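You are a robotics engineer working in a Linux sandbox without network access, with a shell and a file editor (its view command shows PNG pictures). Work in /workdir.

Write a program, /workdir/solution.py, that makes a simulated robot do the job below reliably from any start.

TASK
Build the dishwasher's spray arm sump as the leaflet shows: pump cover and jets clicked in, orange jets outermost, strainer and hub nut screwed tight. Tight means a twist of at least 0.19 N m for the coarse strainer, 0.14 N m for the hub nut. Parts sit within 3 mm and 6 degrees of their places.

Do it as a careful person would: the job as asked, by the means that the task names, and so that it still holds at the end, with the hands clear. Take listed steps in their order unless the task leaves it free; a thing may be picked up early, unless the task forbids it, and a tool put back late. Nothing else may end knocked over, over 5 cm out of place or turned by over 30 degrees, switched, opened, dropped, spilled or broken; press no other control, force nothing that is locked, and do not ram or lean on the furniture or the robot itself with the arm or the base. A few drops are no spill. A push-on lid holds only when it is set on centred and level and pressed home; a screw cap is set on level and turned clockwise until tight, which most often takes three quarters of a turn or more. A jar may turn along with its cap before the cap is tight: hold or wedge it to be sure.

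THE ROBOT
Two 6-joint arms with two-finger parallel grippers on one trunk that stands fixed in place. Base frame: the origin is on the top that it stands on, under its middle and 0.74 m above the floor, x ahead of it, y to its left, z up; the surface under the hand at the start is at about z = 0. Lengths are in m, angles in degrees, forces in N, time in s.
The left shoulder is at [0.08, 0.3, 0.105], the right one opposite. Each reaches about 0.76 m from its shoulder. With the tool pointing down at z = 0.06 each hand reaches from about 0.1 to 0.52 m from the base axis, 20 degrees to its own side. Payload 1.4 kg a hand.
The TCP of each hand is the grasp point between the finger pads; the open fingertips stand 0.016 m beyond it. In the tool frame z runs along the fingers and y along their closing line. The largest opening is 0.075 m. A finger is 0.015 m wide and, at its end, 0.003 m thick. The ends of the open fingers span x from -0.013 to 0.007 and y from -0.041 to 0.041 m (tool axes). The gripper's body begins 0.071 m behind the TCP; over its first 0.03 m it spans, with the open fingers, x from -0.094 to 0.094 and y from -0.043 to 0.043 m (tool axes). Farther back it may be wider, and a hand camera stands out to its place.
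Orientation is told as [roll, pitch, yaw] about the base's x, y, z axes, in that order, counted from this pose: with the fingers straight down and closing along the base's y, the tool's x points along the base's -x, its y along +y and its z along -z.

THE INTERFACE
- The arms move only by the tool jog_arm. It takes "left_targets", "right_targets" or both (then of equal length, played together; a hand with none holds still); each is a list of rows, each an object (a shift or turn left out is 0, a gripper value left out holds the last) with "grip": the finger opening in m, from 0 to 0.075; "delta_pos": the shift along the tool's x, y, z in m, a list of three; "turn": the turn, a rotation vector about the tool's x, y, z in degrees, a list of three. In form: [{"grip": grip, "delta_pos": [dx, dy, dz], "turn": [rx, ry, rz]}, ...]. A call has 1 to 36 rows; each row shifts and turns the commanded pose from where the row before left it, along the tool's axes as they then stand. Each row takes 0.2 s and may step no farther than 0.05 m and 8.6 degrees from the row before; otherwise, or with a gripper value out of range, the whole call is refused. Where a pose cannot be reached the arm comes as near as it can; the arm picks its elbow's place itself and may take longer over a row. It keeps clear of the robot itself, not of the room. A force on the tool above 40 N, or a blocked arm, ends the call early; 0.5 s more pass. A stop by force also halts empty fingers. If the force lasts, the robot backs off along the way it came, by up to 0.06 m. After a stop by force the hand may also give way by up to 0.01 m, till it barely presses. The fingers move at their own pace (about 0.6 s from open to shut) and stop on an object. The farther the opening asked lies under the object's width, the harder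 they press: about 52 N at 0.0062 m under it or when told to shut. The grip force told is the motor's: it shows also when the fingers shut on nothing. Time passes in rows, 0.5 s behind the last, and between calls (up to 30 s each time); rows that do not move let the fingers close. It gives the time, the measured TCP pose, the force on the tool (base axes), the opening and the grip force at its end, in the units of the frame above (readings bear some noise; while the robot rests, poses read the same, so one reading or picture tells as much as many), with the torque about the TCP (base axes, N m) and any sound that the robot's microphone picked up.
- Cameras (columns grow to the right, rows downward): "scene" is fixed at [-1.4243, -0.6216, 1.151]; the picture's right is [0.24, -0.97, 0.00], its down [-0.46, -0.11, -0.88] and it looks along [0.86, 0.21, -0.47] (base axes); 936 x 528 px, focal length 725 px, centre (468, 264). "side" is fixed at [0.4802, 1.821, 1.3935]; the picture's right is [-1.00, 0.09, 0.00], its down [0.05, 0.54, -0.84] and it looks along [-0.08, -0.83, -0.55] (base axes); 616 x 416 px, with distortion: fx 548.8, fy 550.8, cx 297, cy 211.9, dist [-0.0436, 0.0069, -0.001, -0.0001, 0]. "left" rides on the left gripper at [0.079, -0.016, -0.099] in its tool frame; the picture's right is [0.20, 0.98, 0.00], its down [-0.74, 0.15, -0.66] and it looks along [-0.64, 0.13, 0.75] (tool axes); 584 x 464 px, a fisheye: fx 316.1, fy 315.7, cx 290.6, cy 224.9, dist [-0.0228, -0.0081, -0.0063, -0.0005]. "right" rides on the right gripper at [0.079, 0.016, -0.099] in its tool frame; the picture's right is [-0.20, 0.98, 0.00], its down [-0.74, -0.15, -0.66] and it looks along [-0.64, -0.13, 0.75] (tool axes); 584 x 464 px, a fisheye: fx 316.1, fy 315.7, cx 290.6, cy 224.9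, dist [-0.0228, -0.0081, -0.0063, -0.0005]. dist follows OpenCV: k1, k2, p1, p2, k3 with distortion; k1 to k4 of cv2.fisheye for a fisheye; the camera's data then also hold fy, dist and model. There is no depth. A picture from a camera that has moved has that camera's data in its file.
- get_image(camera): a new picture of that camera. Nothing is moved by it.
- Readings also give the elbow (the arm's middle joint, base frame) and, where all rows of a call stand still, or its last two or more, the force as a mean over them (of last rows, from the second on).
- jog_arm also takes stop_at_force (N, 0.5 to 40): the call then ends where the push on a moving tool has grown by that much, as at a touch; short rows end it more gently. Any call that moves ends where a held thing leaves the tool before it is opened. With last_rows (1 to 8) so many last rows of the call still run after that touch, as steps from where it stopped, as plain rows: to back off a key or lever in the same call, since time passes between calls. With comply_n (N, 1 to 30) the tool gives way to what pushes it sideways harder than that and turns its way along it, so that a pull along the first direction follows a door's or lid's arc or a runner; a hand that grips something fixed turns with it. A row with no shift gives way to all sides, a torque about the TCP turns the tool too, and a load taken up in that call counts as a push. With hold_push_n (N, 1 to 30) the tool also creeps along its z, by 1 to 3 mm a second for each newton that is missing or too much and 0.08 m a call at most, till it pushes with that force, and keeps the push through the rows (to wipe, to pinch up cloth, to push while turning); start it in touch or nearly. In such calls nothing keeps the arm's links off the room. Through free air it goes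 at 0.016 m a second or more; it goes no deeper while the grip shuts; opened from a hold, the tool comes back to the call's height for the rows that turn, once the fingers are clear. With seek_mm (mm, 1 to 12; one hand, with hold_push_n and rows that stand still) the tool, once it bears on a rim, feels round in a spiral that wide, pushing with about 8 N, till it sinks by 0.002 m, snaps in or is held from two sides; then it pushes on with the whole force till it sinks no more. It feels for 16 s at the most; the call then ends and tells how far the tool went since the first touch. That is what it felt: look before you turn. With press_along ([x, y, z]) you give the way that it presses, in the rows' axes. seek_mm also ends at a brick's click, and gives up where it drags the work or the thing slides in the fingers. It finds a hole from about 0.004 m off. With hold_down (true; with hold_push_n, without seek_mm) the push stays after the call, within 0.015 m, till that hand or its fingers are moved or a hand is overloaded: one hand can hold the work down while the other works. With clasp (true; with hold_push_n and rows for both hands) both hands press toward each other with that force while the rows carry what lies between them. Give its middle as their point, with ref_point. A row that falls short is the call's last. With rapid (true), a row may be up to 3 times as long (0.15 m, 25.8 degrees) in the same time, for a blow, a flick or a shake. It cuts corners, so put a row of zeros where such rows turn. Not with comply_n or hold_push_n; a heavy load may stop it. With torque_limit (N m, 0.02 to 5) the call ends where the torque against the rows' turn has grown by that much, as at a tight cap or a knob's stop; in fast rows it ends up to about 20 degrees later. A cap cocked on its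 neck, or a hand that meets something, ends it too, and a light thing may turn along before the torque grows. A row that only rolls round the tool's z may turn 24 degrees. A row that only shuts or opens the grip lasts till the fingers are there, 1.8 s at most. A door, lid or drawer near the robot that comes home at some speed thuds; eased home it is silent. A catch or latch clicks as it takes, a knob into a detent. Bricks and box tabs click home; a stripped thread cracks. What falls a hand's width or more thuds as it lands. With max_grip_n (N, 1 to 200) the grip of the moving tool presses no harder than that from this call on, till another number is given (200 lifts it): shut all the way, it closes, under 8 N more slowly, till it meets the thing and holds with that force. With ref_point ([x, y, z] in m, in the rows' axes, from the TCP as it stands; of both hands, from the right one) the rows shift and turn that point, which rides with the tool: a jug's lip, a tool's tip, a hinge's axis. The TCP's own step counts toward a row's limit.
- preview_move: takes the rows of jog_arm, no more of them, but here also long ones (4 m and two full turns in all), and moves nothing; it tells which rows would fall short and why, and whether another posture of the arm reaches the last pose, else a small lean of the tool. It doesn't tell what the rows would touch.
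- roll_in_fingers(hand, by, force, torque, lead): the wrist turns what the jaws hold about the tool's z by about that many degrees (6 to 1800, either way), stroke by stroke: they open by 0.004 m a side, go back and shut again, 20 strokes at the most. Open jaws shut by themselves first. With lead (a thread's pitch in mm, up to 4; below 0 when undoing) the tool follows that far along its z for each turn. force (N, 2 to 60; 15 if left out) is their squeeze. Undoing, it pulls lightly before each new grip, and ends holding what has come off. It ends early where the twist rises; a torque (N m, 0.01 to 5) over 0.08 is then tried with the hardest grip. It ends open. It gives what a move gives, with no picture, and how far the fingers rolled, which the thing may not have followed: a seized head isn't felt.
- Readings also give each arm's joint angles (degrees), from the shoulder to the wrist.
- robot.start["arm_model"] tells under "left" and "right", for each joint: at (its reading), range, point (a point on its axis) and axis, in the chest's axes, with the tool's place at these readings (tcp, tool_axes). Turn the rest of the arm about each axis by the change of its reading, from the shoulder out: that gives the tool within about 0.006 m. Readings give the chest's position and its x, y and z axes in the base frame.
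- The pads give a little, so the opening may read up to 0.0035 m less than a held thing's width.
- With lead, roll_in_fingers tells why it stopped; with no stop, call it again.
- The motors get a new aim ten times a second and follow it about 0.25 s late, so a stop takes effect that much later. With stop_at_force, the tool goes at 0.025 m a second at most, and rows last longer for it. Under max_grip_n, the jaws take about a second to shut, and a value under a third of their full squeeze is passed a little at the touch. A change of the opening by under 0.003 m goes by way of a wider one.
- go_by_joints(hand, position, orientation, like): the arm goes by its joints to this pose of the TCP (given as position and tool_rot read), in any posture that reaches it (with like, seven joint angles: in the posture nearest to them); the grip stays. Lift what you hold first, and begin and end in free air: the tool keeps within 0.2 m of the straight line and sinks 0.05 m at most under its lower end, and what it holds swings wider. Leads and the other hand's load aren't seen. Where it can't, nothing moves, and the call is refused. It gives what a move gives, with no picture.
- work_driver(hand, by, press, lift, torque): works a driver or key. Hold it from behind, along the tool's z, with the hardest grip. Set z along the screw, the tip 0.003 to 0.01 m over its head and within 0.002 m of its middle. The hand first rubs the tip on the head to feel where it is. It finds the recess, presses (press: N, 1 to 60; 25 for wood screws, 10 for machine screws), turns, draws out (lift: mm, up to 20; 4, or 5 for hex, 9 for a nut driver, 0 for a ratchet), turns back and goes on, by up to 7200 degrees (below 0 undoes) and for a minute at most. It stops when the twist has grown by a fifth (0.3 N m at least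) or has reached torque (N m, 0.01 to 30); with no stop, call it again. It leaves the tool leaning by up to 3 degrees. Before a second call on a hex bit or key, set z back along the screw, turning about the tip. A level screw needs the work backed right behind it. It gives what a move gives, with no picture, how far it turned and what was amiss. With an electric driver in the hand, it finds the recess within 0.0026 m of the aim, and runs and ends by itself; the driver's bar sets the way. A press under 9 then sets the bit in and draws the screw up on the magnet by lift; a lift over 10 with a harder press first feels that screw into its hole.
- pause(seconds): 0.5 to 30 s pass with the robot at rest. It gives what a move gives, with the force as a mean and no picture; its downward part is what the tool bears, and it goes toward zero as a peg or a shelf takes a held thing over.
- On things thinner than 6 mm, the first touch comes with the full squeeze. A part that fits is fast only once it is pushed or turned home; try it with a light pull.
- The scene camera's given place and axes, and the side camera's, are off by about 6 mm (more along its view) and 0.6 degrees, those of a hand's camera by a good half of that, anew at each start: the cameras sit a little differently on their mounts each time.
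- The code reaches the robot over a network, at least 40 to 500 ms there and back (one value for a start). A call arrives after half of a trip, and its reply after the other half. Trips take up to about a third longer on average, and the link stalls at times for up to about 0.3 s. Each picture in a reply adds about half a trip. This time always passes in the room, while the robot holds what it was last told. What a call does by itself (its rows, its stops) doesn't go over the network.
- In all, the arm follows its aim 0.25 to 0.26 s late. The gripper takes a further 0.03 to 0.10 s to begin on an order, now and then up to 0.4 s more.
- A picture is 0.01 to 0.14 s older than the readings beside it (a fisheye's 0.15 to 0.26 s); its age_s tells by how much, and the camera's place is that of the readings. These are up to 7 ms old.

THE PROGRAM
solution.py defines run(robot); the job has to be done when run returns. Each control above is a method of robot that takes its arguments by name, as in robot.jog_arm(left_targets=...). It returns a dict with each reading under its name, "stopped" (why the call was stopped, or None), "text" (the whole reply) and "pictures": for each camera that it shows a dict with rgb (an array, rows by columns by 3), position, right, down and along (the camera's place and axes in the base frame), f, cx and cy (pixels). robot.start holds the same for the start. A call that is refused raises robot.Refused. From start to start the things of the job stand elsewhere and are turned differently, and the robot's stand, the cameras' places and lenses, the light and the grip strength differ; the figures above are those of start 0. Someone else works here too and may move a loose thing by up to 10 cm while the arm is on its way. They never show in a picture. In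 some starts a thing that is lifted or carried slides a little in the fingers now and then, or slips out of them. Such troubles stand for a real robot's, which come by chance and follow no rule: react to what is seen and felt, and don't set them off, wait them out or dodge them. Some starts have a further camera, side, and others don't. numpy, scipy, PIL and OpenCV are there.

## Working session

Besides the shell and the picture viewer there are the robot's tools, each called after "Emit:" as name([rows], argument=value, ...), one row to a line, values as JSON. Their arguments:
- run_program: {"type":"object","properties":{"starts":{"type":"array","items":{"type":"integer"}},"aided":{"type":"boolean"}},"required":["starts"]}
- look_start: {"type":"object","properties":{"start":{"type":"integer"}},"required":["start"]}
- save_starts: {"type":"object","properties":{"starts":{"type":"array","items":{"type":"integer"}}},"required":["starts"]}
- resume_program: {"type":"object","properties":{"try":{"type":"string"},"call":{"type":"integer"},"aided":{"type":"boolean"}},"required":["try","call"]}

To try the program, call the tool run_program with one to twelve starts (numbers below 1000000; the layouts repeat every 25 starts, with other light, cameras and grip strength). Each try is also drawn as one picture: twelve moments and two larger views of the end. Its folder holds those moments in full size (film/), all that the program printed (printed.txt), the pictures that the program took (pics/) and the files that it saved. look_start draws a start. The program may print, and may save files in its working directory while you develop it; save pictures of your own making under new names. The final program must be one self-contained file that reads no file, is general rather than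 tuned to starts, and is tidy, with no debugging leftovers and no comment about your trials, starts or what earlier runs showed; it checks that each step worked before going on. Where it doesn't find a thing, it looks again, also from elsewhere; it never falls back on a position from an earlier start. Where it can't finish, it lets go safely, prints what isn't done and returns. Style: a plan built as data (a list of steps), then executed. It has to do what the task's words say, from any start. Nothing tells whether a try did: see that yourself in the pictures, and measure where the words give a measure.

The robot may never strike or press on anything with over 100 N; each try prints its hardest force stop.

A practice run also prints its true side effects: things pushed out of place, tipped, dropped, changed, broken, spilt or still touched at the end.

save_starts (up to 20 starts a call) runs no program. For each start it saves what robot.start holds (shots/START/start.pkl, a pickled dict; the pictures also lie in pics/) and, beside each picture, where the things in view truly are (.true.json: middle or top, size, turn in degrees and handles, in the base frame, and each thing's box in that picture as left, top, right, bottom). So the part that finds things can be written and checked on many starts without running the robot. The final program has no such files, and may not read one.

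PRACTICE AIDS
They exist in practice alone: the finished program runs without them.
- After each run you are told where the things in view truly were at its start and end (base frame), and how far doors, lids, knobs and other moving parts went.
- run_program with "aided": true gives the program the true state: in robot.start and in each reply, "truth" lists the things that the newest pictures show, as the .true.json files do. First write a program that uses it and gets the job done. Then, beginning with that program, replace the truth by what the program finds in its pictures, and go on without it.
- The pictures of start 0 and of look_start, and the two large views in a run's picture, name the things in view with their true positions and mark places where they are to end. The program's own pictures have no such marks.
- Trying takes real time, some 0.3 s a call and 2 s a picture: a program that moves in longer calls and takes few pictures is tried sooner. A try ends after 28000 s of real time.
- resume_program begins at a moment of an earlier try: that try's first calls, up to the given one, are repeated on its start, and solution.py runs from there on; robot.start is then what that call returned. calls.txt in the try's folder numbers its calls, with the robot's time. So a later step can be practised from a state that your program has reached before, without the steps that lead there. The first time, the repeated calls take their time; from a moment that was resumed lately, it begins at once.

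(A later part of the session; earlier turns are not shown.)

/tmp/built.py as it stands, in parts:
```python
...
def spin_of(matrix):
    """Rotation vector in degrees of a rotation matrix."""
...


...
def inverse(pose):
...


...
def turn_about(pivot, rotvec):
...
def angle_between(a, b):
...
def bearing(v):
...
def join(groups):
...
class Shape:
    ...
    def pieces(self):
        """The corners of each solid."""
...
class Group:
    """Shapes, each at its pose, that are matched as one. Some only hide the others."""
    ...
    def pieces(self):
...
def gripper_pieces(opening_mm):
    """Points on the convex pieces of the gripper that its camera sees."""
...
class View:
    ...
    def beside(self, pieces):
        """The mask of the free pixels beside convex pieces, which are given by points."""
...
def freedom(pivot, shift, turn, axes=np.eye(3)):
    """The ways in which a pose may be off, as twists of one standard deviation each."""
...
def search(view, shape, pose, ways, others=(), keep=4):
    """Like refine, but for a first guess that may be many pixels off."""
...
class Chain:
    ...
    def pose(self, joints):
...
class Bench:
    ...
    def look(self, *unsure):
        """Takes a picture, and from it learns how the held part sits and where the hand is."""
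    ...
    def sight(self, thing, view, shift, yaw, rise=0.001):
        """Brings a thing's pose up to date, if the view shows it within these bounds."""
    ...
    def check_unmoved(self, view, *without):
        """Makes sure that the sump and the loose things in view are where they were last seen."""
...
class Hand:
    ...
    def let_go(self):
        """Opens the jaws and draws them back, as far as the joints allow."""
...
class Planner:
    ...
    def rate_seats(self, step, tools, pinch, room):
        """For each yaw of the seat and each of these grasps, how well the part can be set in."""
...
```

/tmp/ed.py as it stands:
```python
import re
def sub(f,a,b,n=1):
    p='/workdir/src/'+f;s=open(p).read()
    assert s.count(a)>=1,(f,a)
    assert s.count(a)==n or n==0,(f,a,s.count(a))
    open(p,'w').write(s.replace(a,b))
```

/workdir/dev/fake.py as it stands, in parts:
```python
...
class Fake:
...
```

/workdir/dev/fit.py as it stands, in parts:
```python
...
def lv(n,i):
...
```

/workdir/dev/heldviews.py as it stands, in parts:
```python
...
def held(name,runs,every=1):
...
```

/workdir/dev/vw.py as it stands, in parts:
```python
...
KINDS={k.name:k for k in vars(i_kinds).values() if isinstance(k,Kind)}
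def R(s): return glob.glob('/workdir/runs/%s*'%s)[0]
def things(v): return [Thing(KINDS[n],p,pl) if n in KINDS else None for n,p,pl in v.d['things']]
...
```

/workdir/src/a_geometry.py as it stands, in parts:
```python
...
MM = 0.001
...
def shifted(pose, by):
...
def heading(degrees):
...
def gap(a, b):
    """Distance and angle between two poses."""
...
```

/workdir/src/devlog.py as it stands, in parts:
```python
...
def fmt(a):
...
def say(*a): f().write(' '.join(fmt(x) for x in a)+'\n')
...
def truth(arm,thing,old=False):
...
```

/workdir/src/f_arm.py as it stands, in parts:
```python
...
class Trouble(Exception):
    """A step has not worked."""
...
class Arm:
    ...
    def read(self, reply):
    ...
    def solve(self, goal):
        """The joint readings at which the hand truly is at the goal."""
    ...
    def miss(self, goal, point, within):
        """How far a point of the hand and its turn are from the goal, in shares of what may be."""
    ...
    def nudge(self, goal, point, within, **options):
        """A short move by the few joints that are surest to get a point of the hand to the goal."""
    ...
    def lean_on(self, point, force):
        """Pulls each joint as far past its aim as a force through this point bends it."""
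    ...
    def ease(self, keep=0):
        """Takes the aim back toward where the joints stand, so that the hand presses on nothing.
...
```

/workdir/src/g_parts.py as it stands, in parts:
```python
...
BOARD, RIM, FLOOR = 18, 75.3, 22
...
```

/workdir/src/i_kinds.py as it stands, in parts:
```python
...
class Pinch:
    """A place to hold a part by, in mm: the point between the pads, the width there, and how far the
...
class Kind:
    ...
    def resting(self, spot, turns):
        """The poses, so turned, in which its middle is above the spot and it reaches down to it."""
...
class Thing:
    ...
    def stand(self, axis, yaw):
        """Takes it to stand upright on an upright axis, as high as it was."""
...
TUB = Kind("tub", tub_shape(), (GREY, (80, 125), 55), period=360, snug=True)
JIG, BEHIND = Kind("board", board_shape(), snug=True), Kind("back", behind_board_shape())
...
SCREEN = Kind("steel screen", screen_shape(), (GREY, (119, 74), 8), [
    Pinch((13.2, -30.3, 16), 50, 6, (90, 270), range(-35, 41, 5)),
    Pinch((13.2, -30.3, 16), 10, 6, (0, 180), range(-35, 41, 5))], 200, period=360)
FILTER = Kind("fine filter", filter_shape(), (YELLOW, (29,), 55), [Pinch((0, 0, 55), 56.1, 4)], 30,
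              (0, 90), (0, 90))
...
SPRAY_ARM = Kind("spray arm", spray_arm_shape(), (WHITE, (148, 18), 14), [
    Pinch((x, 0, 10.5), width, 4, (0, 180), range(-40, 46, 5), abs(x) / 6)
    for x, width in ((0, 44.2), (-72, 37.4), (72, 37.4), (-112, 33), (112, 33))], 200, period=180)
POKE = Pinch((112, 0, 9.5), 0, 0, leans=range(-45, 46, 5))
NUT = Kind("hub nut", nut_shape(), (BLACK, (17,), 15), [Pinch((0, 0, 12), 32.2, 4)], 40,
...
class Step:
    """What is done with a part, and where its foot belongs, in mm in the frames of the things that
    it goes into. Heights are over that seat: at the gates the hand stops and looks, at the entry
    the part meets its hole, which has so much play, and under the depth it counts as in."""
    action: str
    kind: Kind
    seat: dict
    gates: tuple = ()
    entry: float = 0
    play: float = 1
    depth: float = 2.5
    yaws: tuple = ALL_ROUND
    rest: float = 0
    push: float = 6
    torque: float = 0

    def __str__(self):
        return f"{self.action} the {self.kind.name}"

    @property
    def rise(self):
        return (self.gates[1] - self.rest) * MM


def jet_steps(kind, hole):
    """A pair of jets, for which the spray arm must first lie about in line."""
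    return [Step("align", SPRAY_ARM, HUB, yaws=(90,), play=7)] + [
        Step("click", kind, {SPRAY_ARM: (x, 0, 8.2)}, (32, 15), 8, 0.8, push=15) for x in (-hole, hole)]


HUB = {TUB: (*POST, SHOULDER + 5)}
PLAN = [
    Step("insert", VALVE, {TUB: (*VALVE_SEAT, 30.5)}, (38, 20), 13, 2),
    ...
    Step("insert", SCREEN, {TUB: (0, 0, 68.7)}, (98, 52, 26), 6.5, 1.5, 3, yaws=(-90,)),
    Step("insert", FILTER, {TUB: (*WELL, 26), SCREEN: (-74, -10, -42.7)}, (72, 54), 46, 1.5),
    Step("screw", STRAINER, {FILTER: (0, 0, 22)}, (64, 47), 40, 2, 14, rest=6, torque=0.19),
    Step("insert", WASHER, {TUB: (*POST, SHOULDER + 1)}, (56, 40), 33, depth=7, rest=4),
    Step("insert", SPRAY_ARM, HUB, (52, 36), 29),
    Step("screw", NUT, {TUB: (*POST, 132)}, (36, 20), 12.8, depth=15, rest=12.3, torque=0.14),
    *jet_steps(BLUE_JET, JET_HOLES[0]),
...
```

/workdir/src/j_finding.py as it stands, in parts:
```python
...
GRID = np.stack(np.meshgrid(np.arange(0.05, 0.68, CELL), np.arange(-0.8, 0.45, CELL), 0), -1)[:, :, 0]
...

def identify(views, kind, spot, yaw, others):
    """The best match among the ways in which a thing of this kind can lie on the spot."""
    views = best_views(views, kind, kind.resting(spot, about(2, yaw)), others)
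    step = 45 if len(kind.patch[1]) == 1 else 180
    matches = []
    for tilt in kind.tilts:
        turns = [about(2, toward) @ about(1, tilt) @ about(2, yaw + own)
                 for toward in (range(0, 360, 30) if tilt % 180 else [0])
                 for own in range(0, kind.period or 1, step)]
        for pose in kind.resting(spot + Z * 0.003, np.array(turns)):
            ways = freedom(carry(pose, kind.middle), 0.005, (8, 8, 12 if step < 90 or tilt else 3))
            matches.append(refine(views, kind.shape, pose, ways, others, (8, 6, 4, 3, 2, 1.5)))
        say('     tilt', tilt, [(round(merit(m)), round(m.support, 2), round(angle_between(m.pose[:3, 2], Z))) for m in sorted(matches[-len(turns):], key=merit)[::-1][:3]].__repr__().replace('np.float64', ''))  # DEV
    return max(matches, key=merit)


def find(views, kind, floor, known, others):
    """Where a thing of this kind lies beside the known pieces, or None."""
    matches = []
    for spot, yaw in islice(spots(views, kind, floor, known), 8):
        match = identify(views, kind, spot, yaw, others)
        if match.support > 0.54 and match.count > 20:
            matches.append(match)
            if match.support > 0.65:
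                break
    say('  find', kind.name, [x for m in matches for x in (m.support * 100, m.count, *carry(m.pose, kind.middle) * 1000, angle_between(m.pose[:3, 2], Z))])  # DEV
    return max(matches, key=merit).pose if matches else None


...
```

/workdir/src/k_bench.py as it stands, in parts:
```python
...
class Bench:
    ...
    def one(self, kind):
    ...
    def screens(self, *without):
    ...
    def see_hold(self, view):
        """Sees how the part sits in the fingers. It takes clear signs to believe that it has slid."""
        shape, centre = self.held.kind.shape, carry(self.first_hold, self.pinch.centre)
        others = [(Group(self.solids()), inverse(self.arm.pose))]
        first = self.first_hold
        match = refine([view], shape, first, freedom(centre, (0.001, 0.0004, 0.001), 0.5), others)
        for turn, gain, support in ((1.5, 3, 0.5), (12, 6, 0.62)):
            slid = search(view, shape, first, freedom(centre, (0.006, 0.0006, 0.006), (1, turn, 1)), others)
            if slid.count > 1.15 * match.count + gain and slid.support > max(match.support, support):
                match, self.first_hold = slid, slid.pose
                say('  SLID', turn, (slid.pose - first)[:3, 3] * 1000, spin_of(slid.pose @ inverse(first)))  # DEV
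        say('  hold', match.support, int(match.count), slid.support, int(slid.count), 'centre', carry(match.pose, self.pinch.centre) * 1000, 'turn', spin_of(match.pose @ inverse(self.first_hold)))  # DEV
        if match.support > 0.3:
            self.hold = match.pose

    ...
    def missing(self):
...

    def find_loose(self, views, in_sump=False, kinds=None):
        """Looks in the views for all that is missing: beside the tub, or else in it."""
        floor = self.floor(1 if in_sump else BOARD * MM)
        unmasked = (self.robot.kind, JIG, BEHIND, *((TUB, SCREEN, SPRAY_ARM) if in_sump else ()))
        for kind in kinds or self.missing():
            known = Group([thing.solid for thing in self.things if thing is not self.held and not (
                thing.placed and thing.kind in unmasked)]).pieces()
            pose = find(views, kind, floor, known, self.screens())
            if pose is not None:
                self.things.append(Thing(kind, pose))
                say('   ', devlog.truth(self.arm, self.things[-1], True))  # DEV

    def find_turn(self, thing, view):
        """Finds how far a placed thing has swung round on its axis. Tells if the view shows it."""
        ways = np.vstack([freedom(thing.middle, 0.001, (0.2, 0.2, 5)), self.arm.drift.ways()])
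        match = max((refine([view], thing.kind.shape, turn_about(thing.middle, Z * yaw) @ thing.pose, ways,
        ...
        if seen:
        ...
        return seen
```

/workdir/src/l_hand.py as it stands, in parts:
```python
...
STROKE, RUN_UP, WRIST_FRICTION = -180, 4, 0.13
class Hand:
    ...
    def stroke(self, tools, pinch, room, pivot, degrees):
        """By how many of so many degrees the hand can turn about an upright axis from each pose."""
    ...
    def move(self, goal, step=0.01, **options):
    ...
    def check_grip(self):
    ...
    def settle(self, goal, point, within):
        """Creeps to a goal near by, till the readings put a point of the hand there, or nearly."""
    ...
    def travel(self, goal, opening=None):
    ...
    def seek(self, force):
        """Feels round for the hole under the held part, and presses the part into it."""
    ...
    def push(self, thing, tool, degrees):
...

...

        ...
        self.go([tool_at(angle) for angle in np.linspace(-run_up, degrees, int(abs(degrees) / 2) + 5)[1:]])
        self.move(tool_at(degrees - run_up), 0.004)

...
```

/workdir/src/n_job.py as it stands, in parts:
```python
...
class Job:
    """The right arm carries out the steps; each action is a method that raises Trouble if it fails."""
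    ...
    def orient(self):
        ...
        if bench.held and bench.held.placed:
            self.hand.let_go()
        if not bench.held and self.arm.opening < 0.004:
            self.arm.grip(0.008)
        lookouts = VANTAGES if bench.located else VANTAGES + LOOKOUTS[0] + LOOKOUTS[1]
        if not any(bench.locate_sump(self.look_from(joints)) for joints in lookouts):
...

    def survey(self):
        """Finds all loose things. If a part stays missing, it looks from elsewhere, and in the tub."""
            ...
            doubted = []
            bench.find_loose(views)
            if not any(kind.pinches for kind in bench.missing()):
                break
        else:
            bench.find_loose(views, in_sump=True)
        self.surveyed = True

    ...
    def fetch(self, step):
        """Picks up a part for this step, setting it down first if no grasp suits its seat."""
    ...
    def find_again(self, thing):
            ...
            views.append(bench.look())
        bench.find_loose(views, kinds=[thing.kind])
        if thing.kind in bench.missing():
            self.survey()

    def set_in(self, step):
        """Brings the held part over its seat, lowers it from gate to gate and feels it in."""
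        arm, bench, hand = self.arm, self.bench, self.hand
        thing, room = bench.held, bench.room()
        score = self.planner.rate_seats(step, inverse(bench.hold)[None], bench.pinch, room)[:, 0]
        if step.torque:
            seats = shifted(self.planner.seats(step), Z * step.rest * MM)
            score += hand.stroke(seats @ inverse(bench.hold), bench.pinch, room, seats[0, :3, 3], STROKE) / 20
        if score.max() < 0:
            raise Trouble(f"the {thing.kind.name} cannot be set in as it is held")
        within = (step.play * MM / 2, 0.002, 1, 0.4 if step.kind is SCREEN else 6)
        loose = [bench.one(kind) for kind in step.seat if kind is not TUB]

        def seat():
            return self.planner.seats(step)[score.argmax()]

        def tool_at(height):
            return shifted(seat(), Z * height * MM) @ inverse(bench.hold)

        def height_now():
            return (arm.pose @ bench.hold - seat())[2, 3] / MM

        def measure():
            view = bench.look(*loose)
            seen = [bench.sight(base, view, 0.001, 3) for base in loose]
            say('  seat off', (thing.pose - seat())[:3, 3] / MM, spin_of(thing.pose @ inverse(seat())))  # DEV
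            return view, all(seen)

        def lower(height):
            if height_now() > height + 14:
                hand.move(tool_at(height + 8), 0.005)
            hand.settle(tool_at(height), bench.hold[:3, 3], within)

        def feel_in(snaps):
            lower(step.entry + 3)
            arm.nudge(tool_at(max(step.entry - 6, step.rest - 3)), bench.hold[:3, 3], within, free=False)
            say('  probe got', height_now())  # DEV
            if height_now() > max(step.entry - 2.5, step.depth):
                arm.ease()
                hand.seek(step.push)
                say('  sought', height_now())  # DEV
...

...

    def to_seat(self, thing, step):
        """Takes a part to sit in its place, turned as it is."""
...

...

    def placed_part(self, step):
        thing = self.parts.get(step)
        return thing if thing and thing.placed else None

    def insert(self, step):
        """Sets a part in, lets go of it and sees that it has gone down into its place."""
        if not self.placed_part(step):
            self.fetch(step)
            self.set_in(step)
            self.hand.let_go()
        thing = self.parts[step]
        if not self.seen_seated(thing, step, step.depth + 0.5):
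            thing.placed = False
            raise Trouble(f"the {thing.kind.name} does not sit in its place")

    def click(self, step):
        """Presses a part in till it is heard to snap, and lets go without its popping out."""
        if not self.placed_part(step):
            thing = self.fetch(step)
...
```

```bash
cd /workdir && cat > dev/st2.py <<'E'
import re,glob,collections,numpy as np
D=collections.defaultdict(list)
for f in sorted(glob.glob('/workdir/runs/01[67]*/dev.txt')):
    k=None;prev=None
    for l in open(f):
        if l.startswith('====='): k=' '.join(l.split()[2:-1])
        if l.startswith('  hold'): prev=l.split()
        if l.startswith('  look') and prev:
            D[k].append((float(prev[1]),int(prev[2]),float(prev[3]),int(prev[4]),f.split('/')[3][:12],l.split()[1]));prev=None
for k,v in D.items():
    v=[x for x in v if not('109' in x[4] and 'filter' in k)]
    a=np.array([x[:4] for x in v]);print(k,len(v),'supp pct',np.percentile(a[:,0],[0,2,10,50]).round(2),'count',np.percentile(a[:,1],[0,10,50]),'low:',[x for x in v if x[0]<.4][:6])
E
python3 dev/st2.py | cut -c1-420; grep -h SLID runs/017*/dev.txt | wc -l;  for f in runs/017*/dev.txt; do awk -v f=$(basename $(dirname $f)) '/=====/{k=$3" "$4} /SLID 12/{print f,k,$0}' $f; done
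```

```text
check valve 89 supp pct [0.62 0.71 0.77 0.91] count [ 5. 13. 15.] low: []
impeller 124 supp pct [0.14 0.34 0.52 0.7 ] count [ 5.  23.6 40.5] low: [(0.14, 5, 0.43, 19, '016_start100', '70'), (0.27, 11, 0.33, 14, '016_start104', '260'), (0.31, 13, 0.34, 14, '016_start114', '66'), (0.37, 15, 0.34, 14, '016_start117', '83'), (0.37, 17, 0.54, 24, '017_start147', '119')]
pump cover 91 supp pct [0.3  0.49 0.6  0.72] count [29. 47. 69.] low: [(0.3, 29, 0.39, 39, '017_start117', '107')]
steel screen 109 supp pct [0.63 0.65 0.72 0.79] count [134.  149.8 194. ] low: []
fine filter 81 supp pct [0.18 0.51 0.58 0.64] count [ 23.  74. 101.] low: [(0.18, 23, 0.6, 78, '017_start119', '190')]
coarse strainer 96 supp pct [0.44 0.46 0.6  0.7 ] count [27. 45. 71.] low: []
thrust washer 83 supp pct [0.16 0.17 0.24 0.4 ] count [11.  16.4 26. ] low: [(0.19, 13, 0.27, 24, '016_start100', '285'), (0.35, 26, 0.48, 35, '016_start100', '292'), (0.27, 19, 0.21, 19, '016_start101', '365'), (0.27, 19, 0.26, 19, '016_start101', '384'), (0.24, 11, 0.38, 13, '016_start101', '390'), (0.34, 24, 0.3, 23, '016_start104', '520')]
spray arm 80 supp pct [0.48 0.51 0.54 0.63] count [ 50.   72.9 116.5] low: []
hub nut 106 supp pct [0.28 0.48 0.69 0.88] count [15.  26.5 31. ] low: [(0.28, 15, 0.35, 17, '017_start118', '483')]
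blue jet 256 supp pct [0.41 0.61 0.71 0.85] count [14.  24.  33.5] low: []
orange jet 164 supp pct [0.5  0.59 0.63 0.84] count [ 4. 23. 32.] low: []
31
017_start109 steel screen   SLID 12 [6.4 -0.6 -0.9] [0.3 7.9 0.1]
017_start110 coarse strainer   SLID 12 [-2.3 -0.3 -3.1] [-0.2 8.5 -0.8]
017_start118 fine filter   SLID 12 [8.7 0.7 -3.6] [-0.4 9.3 0.2]
017_start126 pump cover   SLID 12 [-0.5 -0.2 0.1] [0.4 -5.4 0.0]
```

```bash
cd /workdir && cat > /tmp/e1.py <<'E'
import sys;sys.path.insert(0,'/tmp')
from ed import sub
# hold
sub('k_bench.py','''        say('  hold', match.support''','''        if match.support < 0.25:
            ways = freedom(centre, (0.004, 0.0006, 0.004), (1, 6, 1))
            slid = max((search(view, shape, turn_about(centre, Y * angle) @ first, ways, others, keep=2)
                        for angle in range(-75, 76, 15)), key=merit)
            if slid.count > 2 * match.count + 15 and slid.support > 0.48:
                match, self.first_hold = slid, slid.pose
                say('  SLID', 'far', (slid.pose - first)[:3, 3] * 1000, spin_of(slid.pose @ inverse(first)))  # DEV
        say('  hold', match.support''')
E
python3 /tmp/e1.py
cat > dev/holdtest.py <<'E'
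from vw import *
from fake import Fake
import n_job,j_finding,k_bench,devlog,time,os
from n_job import *
os.chdir('/tmp');L=[]
j_finding.say=k_bench.say=lambda *a:L.append(' '.join(devlog.fmt(x) for x in a))
r=R(sys.argv[1]);job=Job(Fake(0));b=job.bench;first=True
for n in sys.argv[2:]:
    v=lv(r,int(n));T=things(v);b.things=[b.robot]+[t for t in T if t];b.held=T[v.d['held']]
    if first: b.hold=b.first_hold=v.d['hold'];b.pinch=b.held.kind.pinches[0];first=False
    job.arm.pose=v.d['tool'];v.pose=v.d['mount'];v.free[:]=True
    v.free=v.beside(gripper_pieces(round(v.d['opening']/MM)))
    L.clear();t0=time.time();b.see_hold(v);p=job.arm.pose@b.hold
    t=[t for t in v.d['truth'] if b.held.kind.name.split()[-1] in t['name']]
    print(n,'%.1fs'%(time.time()-t0),'tilt %.0f'%angle_between(p[:3,2],Z),t and t[0]['tilt'],[l[:60] for l in L])
E
dev/py holdtest.py 017_start109 207 218 227 230 233 241 244 247 256 259 261 263 276 279 291 294
```

```text
207 0.3s tilt 1 1 ['  hold 0.61 99 0.62 100 centre [-0.7 0.2 10.7] turn [0.1 0.2']
218 0.2s tilt 1 1 ['  hold 0.63 100 0.64 102 centre [-0.4 0.1 10.7] turn [-0.1 0']
227 1.7s tilt 28 29 ['  SLID far [25.5 0.3 -17.5] [0.2 33.5 -0.2]', '  hold 0.75 83 0.75 83 centre [-1.5 0.8 10.7] turn [0.0 0.0 ']
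230 0.2s tilt 34 35 ['  hold 0.70 80 0.61 97 centre [-1.8 0.8 11.0] turn [0.1 -0.1']
233 0.2s tilt 34 35 ['  hold 0.67 77 0.76 85 centre [-1.8 0.8 11.0] turn [0.0 -0.1']
241 1.5s tilt 46 45 ['  SLID far [11.6 -0.6 -18.2] [0.1 17.9 -0.2]', '  hold 0.79 54 0.79 54 centre [1.4 0.4 7.3] turn [0.0 0.0 0.']
244 0.2s tilt 51 50 ['  hold 0.81 63 0.85 67 centre [1.5 0.4 7.1] turn [-0.0 -0.1 ']
247 0.2s tilt 52 51 ['  hold 0.81 64 0.86 67 centre [1.5 0.4 7.1] turn [-0.0 -0.2 ']
256 0.2s tilt 50 51 ['  SLID 12 [1.3 -0.1 -5.3] [-0.0 4.6 0.1]', '  hold 0.85 62 0.85 62 centre [1.3 0.2 6.1] turn [0.0 0.0 0.']
259 0.2s tilt 56 57 ['  hold 0.86 67 0.85 67 centre [1.3 0.3 6.1] turn [-0.0 0.1 0']
261 0.1s tilt 57 58 ['  hold 0.88 69 0.88 69 centre [1.3 0.3 6.1] turn [-0.0 -0.1 ']
263 0.1s tilt 95 96 ['  hold 0.73 57 0.72 57 centre [1.4 0.2 5.7] turn [-0.0 0.0 0']
276 1.5s tilt 87 87 ['  SLID far [-1.8 0.2 -37.2] [-0.0 37.7 0.2]', '  hold 0.54 90 0.54 90 centre [0.7 0.2 4.4] turn [0.0 0.0 0.']
279 0.3s tilt 93 93 ['  hold 0.64 111 0.64 111 centre [1.2 0.0 4.2] turn [0.1 0.2 ']
291 1.5s tilt 114 114 ['  SLID far [-8.8 -0.0 -16.0] [0.0 19.4 0.1]', '  hold 0.64 124 0.64 124 centre [1.3 0.1 4.3] turn [0.0 0.0 ']
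294 0.3s tilt 115 115 ['  hold 0.59 115 0.59 115 centre [1.3 0.1 4.5] turn [0.0 0.1 ']
```

```bash
cd /workdir && cat > /tmp/e2.py <<'E'
import sys;sys.path.insert(0,'/tmp')
from ed import sub
s=open('/workdir/src/n_job.py').read()
a=s.index('    def set_in(self, step):');b=s.index('    def to_seat(self')
s=s[:a]+'''    def set_in(self, step):
        """Brings the held part over its seat, lowers it from gate to gate and feels it in.
        Each time it catches on a rim, the next try aims a little to another side."""
        arm, bench, hand = self.arm, self.bench, self.hand
        thing, room, hold = bench.held, bench.room(), bench.hold
        score = self.planner.rate_seats(step, inverse(hold)[None], bench.pinch, room)[:, 0]
        if step.torque:
            seats = shifted(self.planner.seats(step), Z * step.rest * MM)
            score += hand.stroke(seats @ inverse(hold), bench.pinch, room, seats[0, :3, 3], STROKE) / 20
        if score.max() < 0:
            raise Trouble(f"the {thing.kind.name} cannot be set in as it is held")
        within = (step.play * MM / 2, 0.002, 1, 0.4 if step.kind is SCREEN else 6)
        loose = [bench.one(kind) for kind in step.seat if kind is not TUB]

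        def seat():
            return self.planner.seats(step)[score.argmax()]

        def tool_at(height, aside=0):
            return shifted(seat(), Z * height * MM + aside) @ inverse(bench.hold)

        def height_now():
            return (arm.pose @ bench.hold - seat())[2, 3] / MM

        def measure():
            view = bench.look(*loose)
            seen = [bench.sight(base, view, 0.001, 3) for base in loose]
            say('  seat off', (thing.pose - seat())[:3, 3] / MM, spin_of(thing.pose @ inverse(seat())))  # DEV
            return view, all(seen)

        def lower(height, aside=0):
            if gap(bench.hold, hold)[1] > 5:
                if self.planner.rate_seats(step, inverse(bench.hold)[None], bench.pinch, room)[score.argmax()] < 0:
                    raise Trouble(f"the {thing.kind.name} has turned in the fingers")
            if height_now() > height + 14:
                hand.move(tool_at(height + 8), 0.005)
            hand.settle(tool_at(height, aside), bench.hold[:3, 3], within)

        def press(force):
            arm.lean_on(seat()[:3, 3], -Z * force)
            arm.ease(0.8)
            hand.check_grip()

        def feel_in(aside, snaps):
            lower(step.entry + 3, aside)
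            arm.nudge(tool_at(max(step.entry - 6, step.rest - 3), aside), bench.hold[:3, 3], within, free=False)
            say('  probe got', height_now(), aside * 1000)  # DEV
            if arm.snaps == snaps and height_now() > step.caught:
                press(step.touch)
                say('  pressed', height_now())  # DEV
            if arm.snaps == snaps and height_now() > step.caught and step.push:
                hand.seek(step.push)
                say('  sought', height_now())  # DEV
            if arm.snaps == snaps and height_now() < step.caught + 1:
                if height_now() > step.rest + 5:
                    hand.move(tool_at(step.rest + 3), 0.004, free=False)
                arm.nudge(tool_at(step.rest - 2), bench.hold[:3, 3], within, free=False)
                if height_now() > step.depth and not step.push:
                    press(step.touch)
            say('  down', height_now())  # DEV
            for share in (0.4, 1, 1.3, 1.5) if step.push else ():
                if arm.snaps == snaps and -9 < height_now() < step.caught:
                    press(step.push * share)
            arm.ease(0.8)
            hand.check_grip()

        say('seat', score.max(), 'joints', arm.chain.solve(tool_at(0)))  # DEV
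        ladder = arm.ladder(tool_at(step.gates[1]))
        hand.travel(ladder[min(len(ladder) - 1, round((step.gates[0] - step.gates[1]) / 10))])
        view, seen = measure()
        bench.check_unmoved(view)
        if not seen and step.push:
            raise Trouble("the place for the part is not where it was")
        for gate in step.gates[1:]:
            for _ in range(3):
                lower(gate)
                measure()
                if np.abs(arm.miss(tool_at(gate), bench.hold[:3, 3], within)).max() < 2:
                    break
        for attempt in range(3 if step.push else 6):
            snaps = arm.snaps
            feel_in(heading(137.5 * attempt + 60 * self.failures) * np.sqrt(attempt) * MM, snaps)
            if step.push:
                thing.placed = arm.snaps > snaps
            else:
                measure()
                thing.placed = step.admits((thing.pose - seat())[:3, 3] / MM)
            if thing.placed:
                return
            hand.move(shifted(arm.pose, Z * 0.008), 0.002, free=False)
            if height_now() < step.entry:
                hand.move(shifted(arm.pose, Z * (step.entry + 4 - height_now()) * MM), 0.005, free=False)
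            measure()
            lower(step.gates[-1])
            measure()
        raise Trouble(f"the {thing.kind.name} does not go in")

'''+s[b:]
open('/workdir/src/n_job.py','w').write(s)

sub('i_kinds.py','''    it goes into. Heights are over that seat: at the gates the hand stops and looks, at the entry
    the part meets its hole, which has so much play, and under the depth it counts as in."""''',
'''    it goes into. Heights are over that seat: at the gates the hand stops and looks, at the entry
    the part meets its hole, which has so much play, at the rest it is let go, and under the depth
    it counts as in. The touch helps it past a rim, and the push clicks it home, both in N."""''')
sub('i_kinds.py','''    push: float = 6
''','''    touch: float = 6
    push: float = 0
''')
sub('i_kinds.py','''        return (self.gates[1] - self.rest) * MM
''','''        return (self.gates[1] - self.rest) * MM

    @property
    def caught(self):
        """A part that stays above this height has caught on a rim."""
        return self.depth if self.push else max(self.entry - 2.5, self.depth)

    def admits(self, off):
        """Tells if a part that is so many mm off its seat has gone in."""
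        return np.hypot(*off[:2]) < 2.2 * self.play + 1 and self.rest - 8 < off[2] < self.depth
''')
sub('i_kinds.py','(72, 54), 46, 1.5),','(72, 54), 46, 1.5, touch=4),')
sub('i_kinds.py','(64, 47), 40, 2, 14, rest=6, torque=0.19)','(64, 47), 40, 2, 14, rest=6, touch=5, torque=0.19)')
sub('i_kinds.py','12.8, depth=15,','12.8, depth=14,')
sub('i_kinds.py','[Pinch((0, 0, 55), 56.1, 4)], 30,','[Pinch((0, 0, 55), 56.1, 4)], 45,')
sub('i_kinds.py','POKE = Pinch((112, 0, 9.5)','POKE = Pinch((112, 0, 3)')
sub('l_hand.py','''        self.move(tool_at(degrees - run_up), 0.004)''','''        self.settle(tool_at(degrees), Z * TIP, (0.002, 0.003, 3, 4))
        self.move(tool_at(degrees - run_up), 0.004)''')
E
python3 /tmp/e2.py; cat src/a_geometry.py | sed -n 1,103p
```

```text
"""Builds the dishwasher's spray arm sump as the leaflet shows.

The hand cameras do all the measuring. Each picture is matched with edge models of the sump, its
board and the parts; that tells where the hand truly is, how a part sits in the fingers and how far
it is from its seat. Poses are 4 x 4 matrices, lengths are in m, the models' own sizes in mm.
"""
from collections import namedtuple
from copy import copy
from dataclasses import dataclass
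from functools import lru_cache
from itertools import combinations, islice, product

import cv2
import numpy as np
from scipy.spatial.transform import Rotation

MM = 0.001
X, Y, Z = np.eye(3)


# ---------------------------------------------------------------- geometry

def unit(v):
    v = np.asarray(v, float)
    return v / (np.linalg.norm(v, axis=-1, keepdims=True) + 1e-12)


def spin(rotvec):
    """Rotation matrix of a rotation vector in degrees."""
    return cv2.Rodrigues(np.radians(np.asarray(rotvec, float)))[0]


def spin_of(matrix):
    """Rotation vector in degrees of a rotation matrix."""
    return Rotation.from_matrix(matrix[:3, :3]).as_rotvec(degrees=True)


def about(axis, degrees):
    """Rotation matrices about the x, y or z axis, told as 0, 1 or 2."""
    angle, first, second = np.radians(degrees), (axis + 1) % 3, (axis + 2) % 3
    matrix = np.zeros(np.shape(angle) + (3, 3))
    matrix[..., axis, axis] = 1
    matrix[..., first, first] = matrix[..., second, second] = np.cos(angle)
    matrix[..., second, first], matrix[..., first, second] = np.sin(angle), -np.sin(angle)
    return matrix


def frame(position=(0, 0, 0), rotation=np.eye(3)):
    batch = np.broadcast_shapes(np.shape(position)[:-1], np.shape(rotation)[:-2])
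    pose = np.zeros(batch + (4, 4))
    pose[..., :3, :3], pose[..., :3, 3], pose[..., 3, 3] = rotation, position, 1
    return pose


def inverse(pose):
    return frame(-pose[:3, :3].T @ pose[:3, 3], pose[:3, :3].T)


def carry(pose, points):
    if pose.ndim == 3:
        return np.asarray(points, float) @ pose[:, :3, :3].transpose(0, 2, 1) + pose[:, None, :3, 3]
    return np.asarray(points, float) @ pose[:3, :3].T + pose[:3, 3]


def shifted(pose, by):
    return frame(by) @ pose


def turn_about(pivot, rotvec):
    rotation = spin(rotvec)
    return frame(pivot - rotation @ pivot, rotation)


def angle_between(a, b):
    return np.degrees(np.arccos(np.clip(unit(a) @ unit(b), -1, 1)))


def swing(a, b):
    """The shortest rotation vector that takes direction a to direction b."""
    return unit(np.cross(a, b)) * angle_between(a, b)


def heading(degrees):
    return about(2, degrees)[..., 0]


def bearing(v):
    return np.degrees(np.arctan2(v[..., 1], v[..., 0]))


def wrap(degrees, period=360):
    return (degrees + period / 2) % period - period / 2


def between(a, b, share):
    """The pose that lies this share of the way from a to b."""
    rotation = spin(share * spin_of(b @ inverse(a))) @ a[:3, :3]
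    return frame(a[:3, 3] + share * (b[:3, 3] - a[:3, 3]), rotation)


def gap(a, b):
    """Distance and angle between two poses."""
    return np.linalg.norm(a[:3, 3] - b[:3, 3]), np.linalg.norm(spin_of(b @ inverse(a)))
```

```bash
cd /workdir && cat > /tmp/e3.py <<'E'
import sys;sys.path.insert(0,'/tmp')
from ed import sub
s=open('/workdir/src/n_job.py').read()
a=s.index('        def feel_in(aside');b=s.index("        say('seat', score")
s=s[:a]+'''        def sink(aside, snaps):
            """Goes down by steps, and presses lightly where the part stays behind. Tells if it gets down."""
            lower(step.entry + 3, aside)
            for height in (*np.arange(step.entry - 6, step.rest, -9), step.rest - 2.5):
                caught = max(height + 3.5, step.depth)
                if arm.snaps == snaps and height_now() > height + 1:
                    arm.nudge(tool_at(height, aside), bench.hold[:3, 3], within, free=False)
                    say('  probe got', height, height_now(), aside * 1000)  # DEV
                if arm.snaps == snaps and height_now() > caught:
                    press(step.touch)
                    say('  pressed', height_now())  # DEV
                    if arm.snaps == snaps and height_now() > caught:
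                        return False
            return True

        def feel_in(aside):
            """Tells if the part has snapped in or, if it is not to snap, is seen to have gone in."""
            snaps = arm.snaps
            if not sink(aside, snaps) and step.push:
                hand.seek(step.push)
                say('  sought', height_now())  # DEV
            say('  down', height_now())  # DEV
            for share in (0.4, 1, 1.3, 1.5) if step.push else ():
                if arm.snaps == snaps and -9 < height_now() < step.depth + 1:
                    press(step.push * share)
            arm.ease(0.8)
            hand.check_grip()
            if step.push:
                return arm.snaps > snaps
            measure()
            return step.admits((thing.pose - seat())[:3, 3] / MM)

'''+s[b:]
a=s.index('        for attempt in range(3 if step.push else 6):');b=s.index('        raise Trouble(f"the {thing.kind.name} does not go in")')
s=s[:a]+'''        for attempt in range(3 if step.push else 6):
            thing.placed = feel_in(heading(137.5 * attempt + 60 * self.failures) * np.sqrt(attempt) * MM)
            if thing.placed:
                return
            hand.move(shifted(arm.pose, Z * (step.gates[-1] + 3 - height_now()) * MM), 0.003, free=False)
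            measure()
            lower(step.gates[-1])
            measure()
'''+s[b:]
open('/workdir/src/n_job.py','w').write(s)
sub('i_kinds.py','''    @property
    def caught(self):
        """A part that stays above this height has caught on a rim."""
        return self.depth if self.push else max(self.entry - 2.5, self.depth)

''','')

# placed parts, pops, screws
sub('n_job.py','''    def placed_part(self, step):
        thing = self.parts.get(step)
        return thing if thing and thing.placed else None

''','''    def bring(self, step):
        """Fetches a part and sets it in, unless it has got there in an earlier try. Returns it."""
        seat = self.planner.seats(step)[0]
        for thing in self.bench.loose() if self.failures and not step.push else ():
            if thing.kind is step.kind and step.admits((thing.pose - seat)[:3, 3] / MM):
                thing.placed, self.parts[step] = angle_between(thing.pose[:3, 2], Z) < 6, thing
        if step not in self.parts or not self.parts[step].placed:
            self.fetch(step)
            self.set_in(step)
        return self.parts[step]

''')
sub('n_job.py','''        if not self.placed_part(step):
            self.fetch(step)
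            self.set_in(step)
            self.hand.let_go()
        thing = self.parts[step]
        if not self.seen''','''        thing = self.bring(step)
        if self.bench.held:
            self.hand.let_go()
        if not self.seen''')
sub('n_job.py','''        if not self.placed_part(step):
            thing = self.fetch(step)
            self.set_in(step)
            snaps = self.arm.snaps
            try:
                self.hand.let_go()
            finally:
                thing.placed = self.arm.snaps >= snaps
            if not thing.placed:
                raise Trouble(f"the {thing.kind.name} has popped out again")
        self.to_seat(self.parts[step], step)
''','''        thing = self.bring(step)
        snaps = self.arm.snaps
        try:
            if self.bench.held:
                self.hand.let_go()
        finally:
            thing.placed = self.arm.snaps >= snaps
            self.to_seat(thing, step)
        if not thing.placed:
            raise Trouble(f"the {thing.kind.name} has popped out again")
''')
sub('n_job.py','''        if not self.placed_part(step):
            self.fetch(step)
            self.set_in(step)
        thing, grasp, turned = self.parts[step], None, 0
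        while turned > -3600:
            pivot = self.planner.seats(step)[0, :3, 3]
            if not bench.held:
''','''        thing, grasp, turned = self.bring(step), None, 0
        while turned > -3600:
            pivot = self.planner.seats(step)[0, :3, 3]
            if not bench.held:
                if not self.seen_on_thread(thing, pivot):
                    thing.placed = False
                    raise Trouble(f"the {thing.kind.name} has come off its thread")
''')
sub('n_job.py','''                hand.let_go()
                thing.stand(pivot, bearing(thing.pose[:3, 0]))
                bench.sight(thing, bench.look(thing), 0.001, 8, 0.002)
''','''                hand.let_go()
''')
E
python3 /tmp/e3.py; for f in runs/017*/dev.txt; do grep -B1 AFTER $f | grep sight | awk '{printf "%s/%s ", ($2=="hub")?"n"$4:"s"$4, $5}'; echo; done;  grep -h SEATED runs/017*/dev.txt | wc -l
```

```text
s0.66/76 s0.73/78 s0.77/82 s0.81/84 n0.88/48 
s0.82/84 s0.84/82 s0.79/85 s0.83/79 n0.86/47 

s0.69/54 s0.73/76 s0.89/92 s0.81/89 n0.91/50 
s0.72/59 s0.85/82 s0.77/85 s0.81/77 n0.15/8 
s0.87/87 s0.78/85 s0.86/81 n0.88/48 
s0.81/77 s0.79/87 s0.83/86 n0.89/48 
s0.77/82 s0.80/87 s0.78/83 s0.79/78 n0.74/45 
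s0.83/84 s0.79/87 s0.83/79 n0.87/48 
s0.87/84 s0.82/90 s0.89/89 n0.93/51 
s0.63/60 s0.76/84 s0.79/84 s0.77/81 s0.79/81 n0.81/42 
s0.53/56 s0.81/88 s0.87/83 s0.81/87 n0.89/47 
90
```

```bash
cd /workdir && cat > /tmp/e4.py <<'E'
import sys;sys.path.insert(0,'/tmp')
from ed import sub
sub('n_job.py','''                if not self.seen_on_thread(thing, pivot):
                    thing.placed = False
                    raise Trouble(f"the {thing.kind.name} has come off its thread")
''','''                thing.stand(pivot, bearing(thing.pose[:3, 0]))
                thing.placed = bench.sight(thing, bench.look(thing), 0.001, 8, 0.002)
                if not thing.placed:
                    raise Trouble(f"the {thing.kind.name} is not seen on its thread")
''')
sub('i_kinds.py','and self.rest - 8 < off[2]','and -8 < off[2]')
sub('n_job.py','''        bench.find_loose(views, kinds=[thing.kind])
        if thing.kind in bench.missing():
            self.survey()''','''        if not bench.find_near(thing.kind, thing.middle, views):
            self.survey()''')
s=open('/workdir/src/k_bench.py').read()
a=s.index('    def find_loose(');b=s.index('    def find_turn(')
s=s[:a]+'''    def find_one(self, kind, views, floor, unmasked=(), perched=False):
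        known = Group([thing.solid for thing in self.things if thing is not self.held and not (
            thing.placed and thing.kind in (self.robot.kind, JIG, BEHIND, *unmasked))]).pieces()
        pose = find(views, kind, floor, known, self.screens(), perched)
        if pose is not None:
            self.things.append(Thing(kind, pose))
            say('   ', devlog.truth(self.arm, self.things[-1], True))  # DEV
        return pose is not None

    def find_near(self, kind, spot, views):
        near = np.linalg.norm((GRID - spot)[..., :2], axis=-1) < 0.1
        return self.find_one(kind, views, np.where(near, self.floor(BOARD * MM), -MM))

    def find_beside_sump(self, views):
        floor = self.floor(BOARD * MM)
        for kind in self.missing():
            self.find_one(kind, views, floor)

    def find_in_sump(self, views):
        """Looks for what is missing in the tub and on what is built, lying there or else perched."""
        for kind in self.missing():
            for perched, top in ((False, 1), (False, RIM * MM), (True, RIM * MM)) if kind.pinches else ():
                if self.find_one(kind, views, self.floor(top), (TUB, SCREEN, SPRAY_ARM), perched):
                    break

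'''+s[b:]
open('/workdir/src/k_bench.py','w').write(s)
sub('n_job.py','bench.find_loose(views)\n','bench.find_beside_sump(views)\n')
sub('n_job.py','bench.find_loose(views, in_sump=True)','bench.find_in_sump(views)')
sub('j_finding.py','''def identify(views, kind, spot, yaw, others):
    """The best match among the ways in which a thing of this kind can lie on the spot."""''','''def identify(views, kind, spot, yaw, others, perched):
    """The best match among the ways in which a thing of this kind can lie, or be perched, on the spot."""''')
sub('j_finding.py','''    for tilt in kind.tilts:
''','''    for tilt, sunk in product(range(15, 180, 30), (0, 0.015, 0.03)) if perched else product(kind.tilts, [0]):
''')
sub('j_finding.py','kind.resting(spot + Z * 0.003, np','kind.resting(spot + Z * (0.003 - sunk), np')
sub('j_finding.py','def find(views, kind, floor, known, others):','def find(views, kind, floor, known, others, perched=False):')
sub('j_finding.py','''known), 8):
        match = identify(views, kind, spot, yaw, others)''','''known), 3 if perched else 8):
        match = identify(views, kind, spot, yaw, others, perched)''')
E
python3 /tmp/e4.py; grep -rn "find_loose" src dev/*.py | head
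cat > dev/insump.py <<'E'
from vw import *
from fake import Fake
import n_job,j_finding,k_bench,devlog,time,os
from n_job import *
os.chdir('/tmp');L=[]
j_finding.say=k_bench.say=lambda *a:L.append(' '.join(devlog.fmt(x) for x in a))
r=R(sys.argv[1]);name=sys.argv[2];job=Job(Fake(0));b=job.bench
V=[lv(r,int(n)) for n in sys.argv[3:]]
v=V[-1];b.things=[b.robot]+[t for t in things(v) if t and name not in t.kind.name];b.located=True
kind=[k for k in KINDS.values() if name in k.name][0];b.missing=lambda:[kind]
t0=time.time();n=len(b.things);b.find_in_sump(V)
print('\n'.join(l[:130] for l in L if 'tilt' not in l or '-v' in os.environ.get('V','')));print('%.0fs'%(time.time()-t0))
if len(b.things)>n: t=b.things[-1];print(t.middle*1000,angle_between(t.pose[:3,2],Z))
print([ (t['centre'],t['tilt']) for v in V for t in v.d['truth'] if name in t['name']][:1])
E
dev/py insump.py 017_start113 nut 470 472 474 476 478 480 482 484; dev/py insump.py 017_start109 filter 321 323 325 327 329 331 333 335 337 339 341 343 345 347 349 351
```

```text
dev/plantest.py:11:    b.located=True;b.find_loose(V)
   spot hub nut 0.61 [87.5 215.0 0.0] 0
  find hub nut [69.5 26.4 88.4 214.1 19.2 88.9]
    
1s
[ 88.4 214.1  19.2] 88.86756232036126
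[([0.431, -0.154, 0.082], 180)]
   spot fine filter 0.30 [365.0 307.5 0.0] 0
   spot fine filter 0.17 [427.5 -95.0 0.0] 0
   spot fine filter 0.12 [522.5 185.0 0.0] 0
  find fine filter []
   spot fine filter 0.30 [365.0 307.5 0.0] 0
   spot fine filter 0.17 [427.5 -95.0 0.0] 0
   spot fine filter 0.12 [522.5 185.0 0.0] 0
  find fine filter []
   spot fine filter 0.30 [365.0 307.5 0.0] 0
   spot fine filter 0.17 [427.5 -95.0 0.0] 0
   spot fine filter 0.12 [522.5 185.0 0.0] 0
  find fine filter []
66s
[([0.419, -0.086, 0.082], 138)]grep: src/__pycache__/n_job.cpython-313.pyc: binary file matches
grep: src/__pycache__/k_bench.cpython-313.pyc: binary file matches
```

```bash
cd /workdir && cat > dev/st3.py <<'E'
import re,glob,collections,numpy as np
D=collections.defaultdict(list)
for f in sorted(glob.glob('/workdir/runs/01[567]*/dev.txt')):
    prev=None
    for l in open(f):
        if prev and 'TRUE' in l and l.startswith('    '):
            e=np.array([float(x) for x in re.findall(r'-?[\d.]+',l.split('err')[1])]);k,v=prev
            v=v.reshape(-1,6);m=v[np.argmax(v[:,1]*(1-40/v[:,0]))]
            D[k].append((int(m[1]),int(m[0]),'BAD' if np.linalg.norm(e)>25 else '',m[2:4].round()))
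        prev=None
        if l.startswith('  find') and '[]' not in l: prev=(l[7:l.index('[')].strip(),np.array([float(x) for x in re.findall(r'-?[\d.]+',l[l.index('['):])]))
for k,v in D.items():
    v.sort(key=lambda x:x[0]);g=np.array([x[3] for x in v if not x[2]]);print(k,len(v),' '.join('%d/%d%s'%x[:3] for x in v[:9]),'| median',v[len(v)//2][0],'| bad',[x[:2]+(tuple(x[3].tolist()),) for x in v if x[2]],'xy',g.min(0),g.max(0))
E
python3 dev/st3.py | cut -c1-260; dev/py vw.py 017_start109 321 323 337 345
```

```text
steel screen 26 321/65 401/71 433/78 436/79 441/81 444/80 451/86 455/81 460/83 | median 475 | bad [] xy [316.  54.] [397. 200.]
spray arm 26 514/95 532/97 540/98 553/97 555/98 561/98 563/97 564/90 565/89 | median 640 | bad [] xy [ 173. -191.] [272. -49.]
cup 25 394/59 415/62 416/62 425/67 425/63 431/64 433/66 435/65 437/67 | median 454 | bad [(455, 68, (226.0, -606.0))] xy [ 229. -617.] [ 263. -604.]
bottle 25 223/67 223/71 225/65 240/70 250/69 252/71 253/69BAD 254/65 256/68 | median 268 | bad [(253, 69, (310.0, -617.0)), (310, 72, (313.0, -620.0))] xy [ 315. -623.] [ 347. -610.]
fine filter 25 264/74 290/75 293/72 299/75 300/73 308/77 312/70 314/75 315/75 | median 319 | bad [] xy [ 471. -375.] [ 483. -353.]
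pump cover 27 176/76 241/65 268/58 269/62 275/61 284/62 292/63 292/63 293/70 | median 313 | bad [] xy [ 160. -569.] [ 466. -213.]
coarse strainer 34 104/81 109/84 129/63 138/74 144/82 157/82 161/82 163/86 169/73 | median 240 | bad [] xy [ 142. -617.] [490. -68.]
impeller 30 87/76 100/78 108/75 124/90BAD 126/92 133/75 139/72 144/74BAD 148/73 | median 183 | bad [(124, 90, (460.0, -576.0)), (144, 74, (424.0, -582.0))] xy [ 136. -585.] [490.  32.]
check valve 25 82/83 84/85 84/84 84/83 85/85 86/86 87/87 87/87 87/87 | median 88 | bad [] xy [ 303. -508.] [ 328. -495.]
hub nut 34 25/72BAD 53/56BAD 96/68 120/94 121/77 123/80 131/93 138/98 140/97 | median 158 | bad [(25, 72, (72.0, 204.0)), (53, 56, (555.0, 46.0))] xy [ 132. -577.] [ 450. -107.]
thrust washer 25 243/94 244/91 246/91 252/92 254/93 255/89 255/91 256/94 256/93 | median 259 | bad [] xy [ 243. -506.] [ 268. -492.]
blue jet 101 49/92 51/75 51/90 53/92 54/94 62/87 64/87 64/85 65/76 | median 109 | bad [] xy [ 248. -460.] [ 465. -116.]
orange jet 53 50/87 68/81 69/80 71/84 72/62 73/85 79/93 79/93 80/94 | median 113 | bad [] xy [ 251. -411.] [454.  56.]
```

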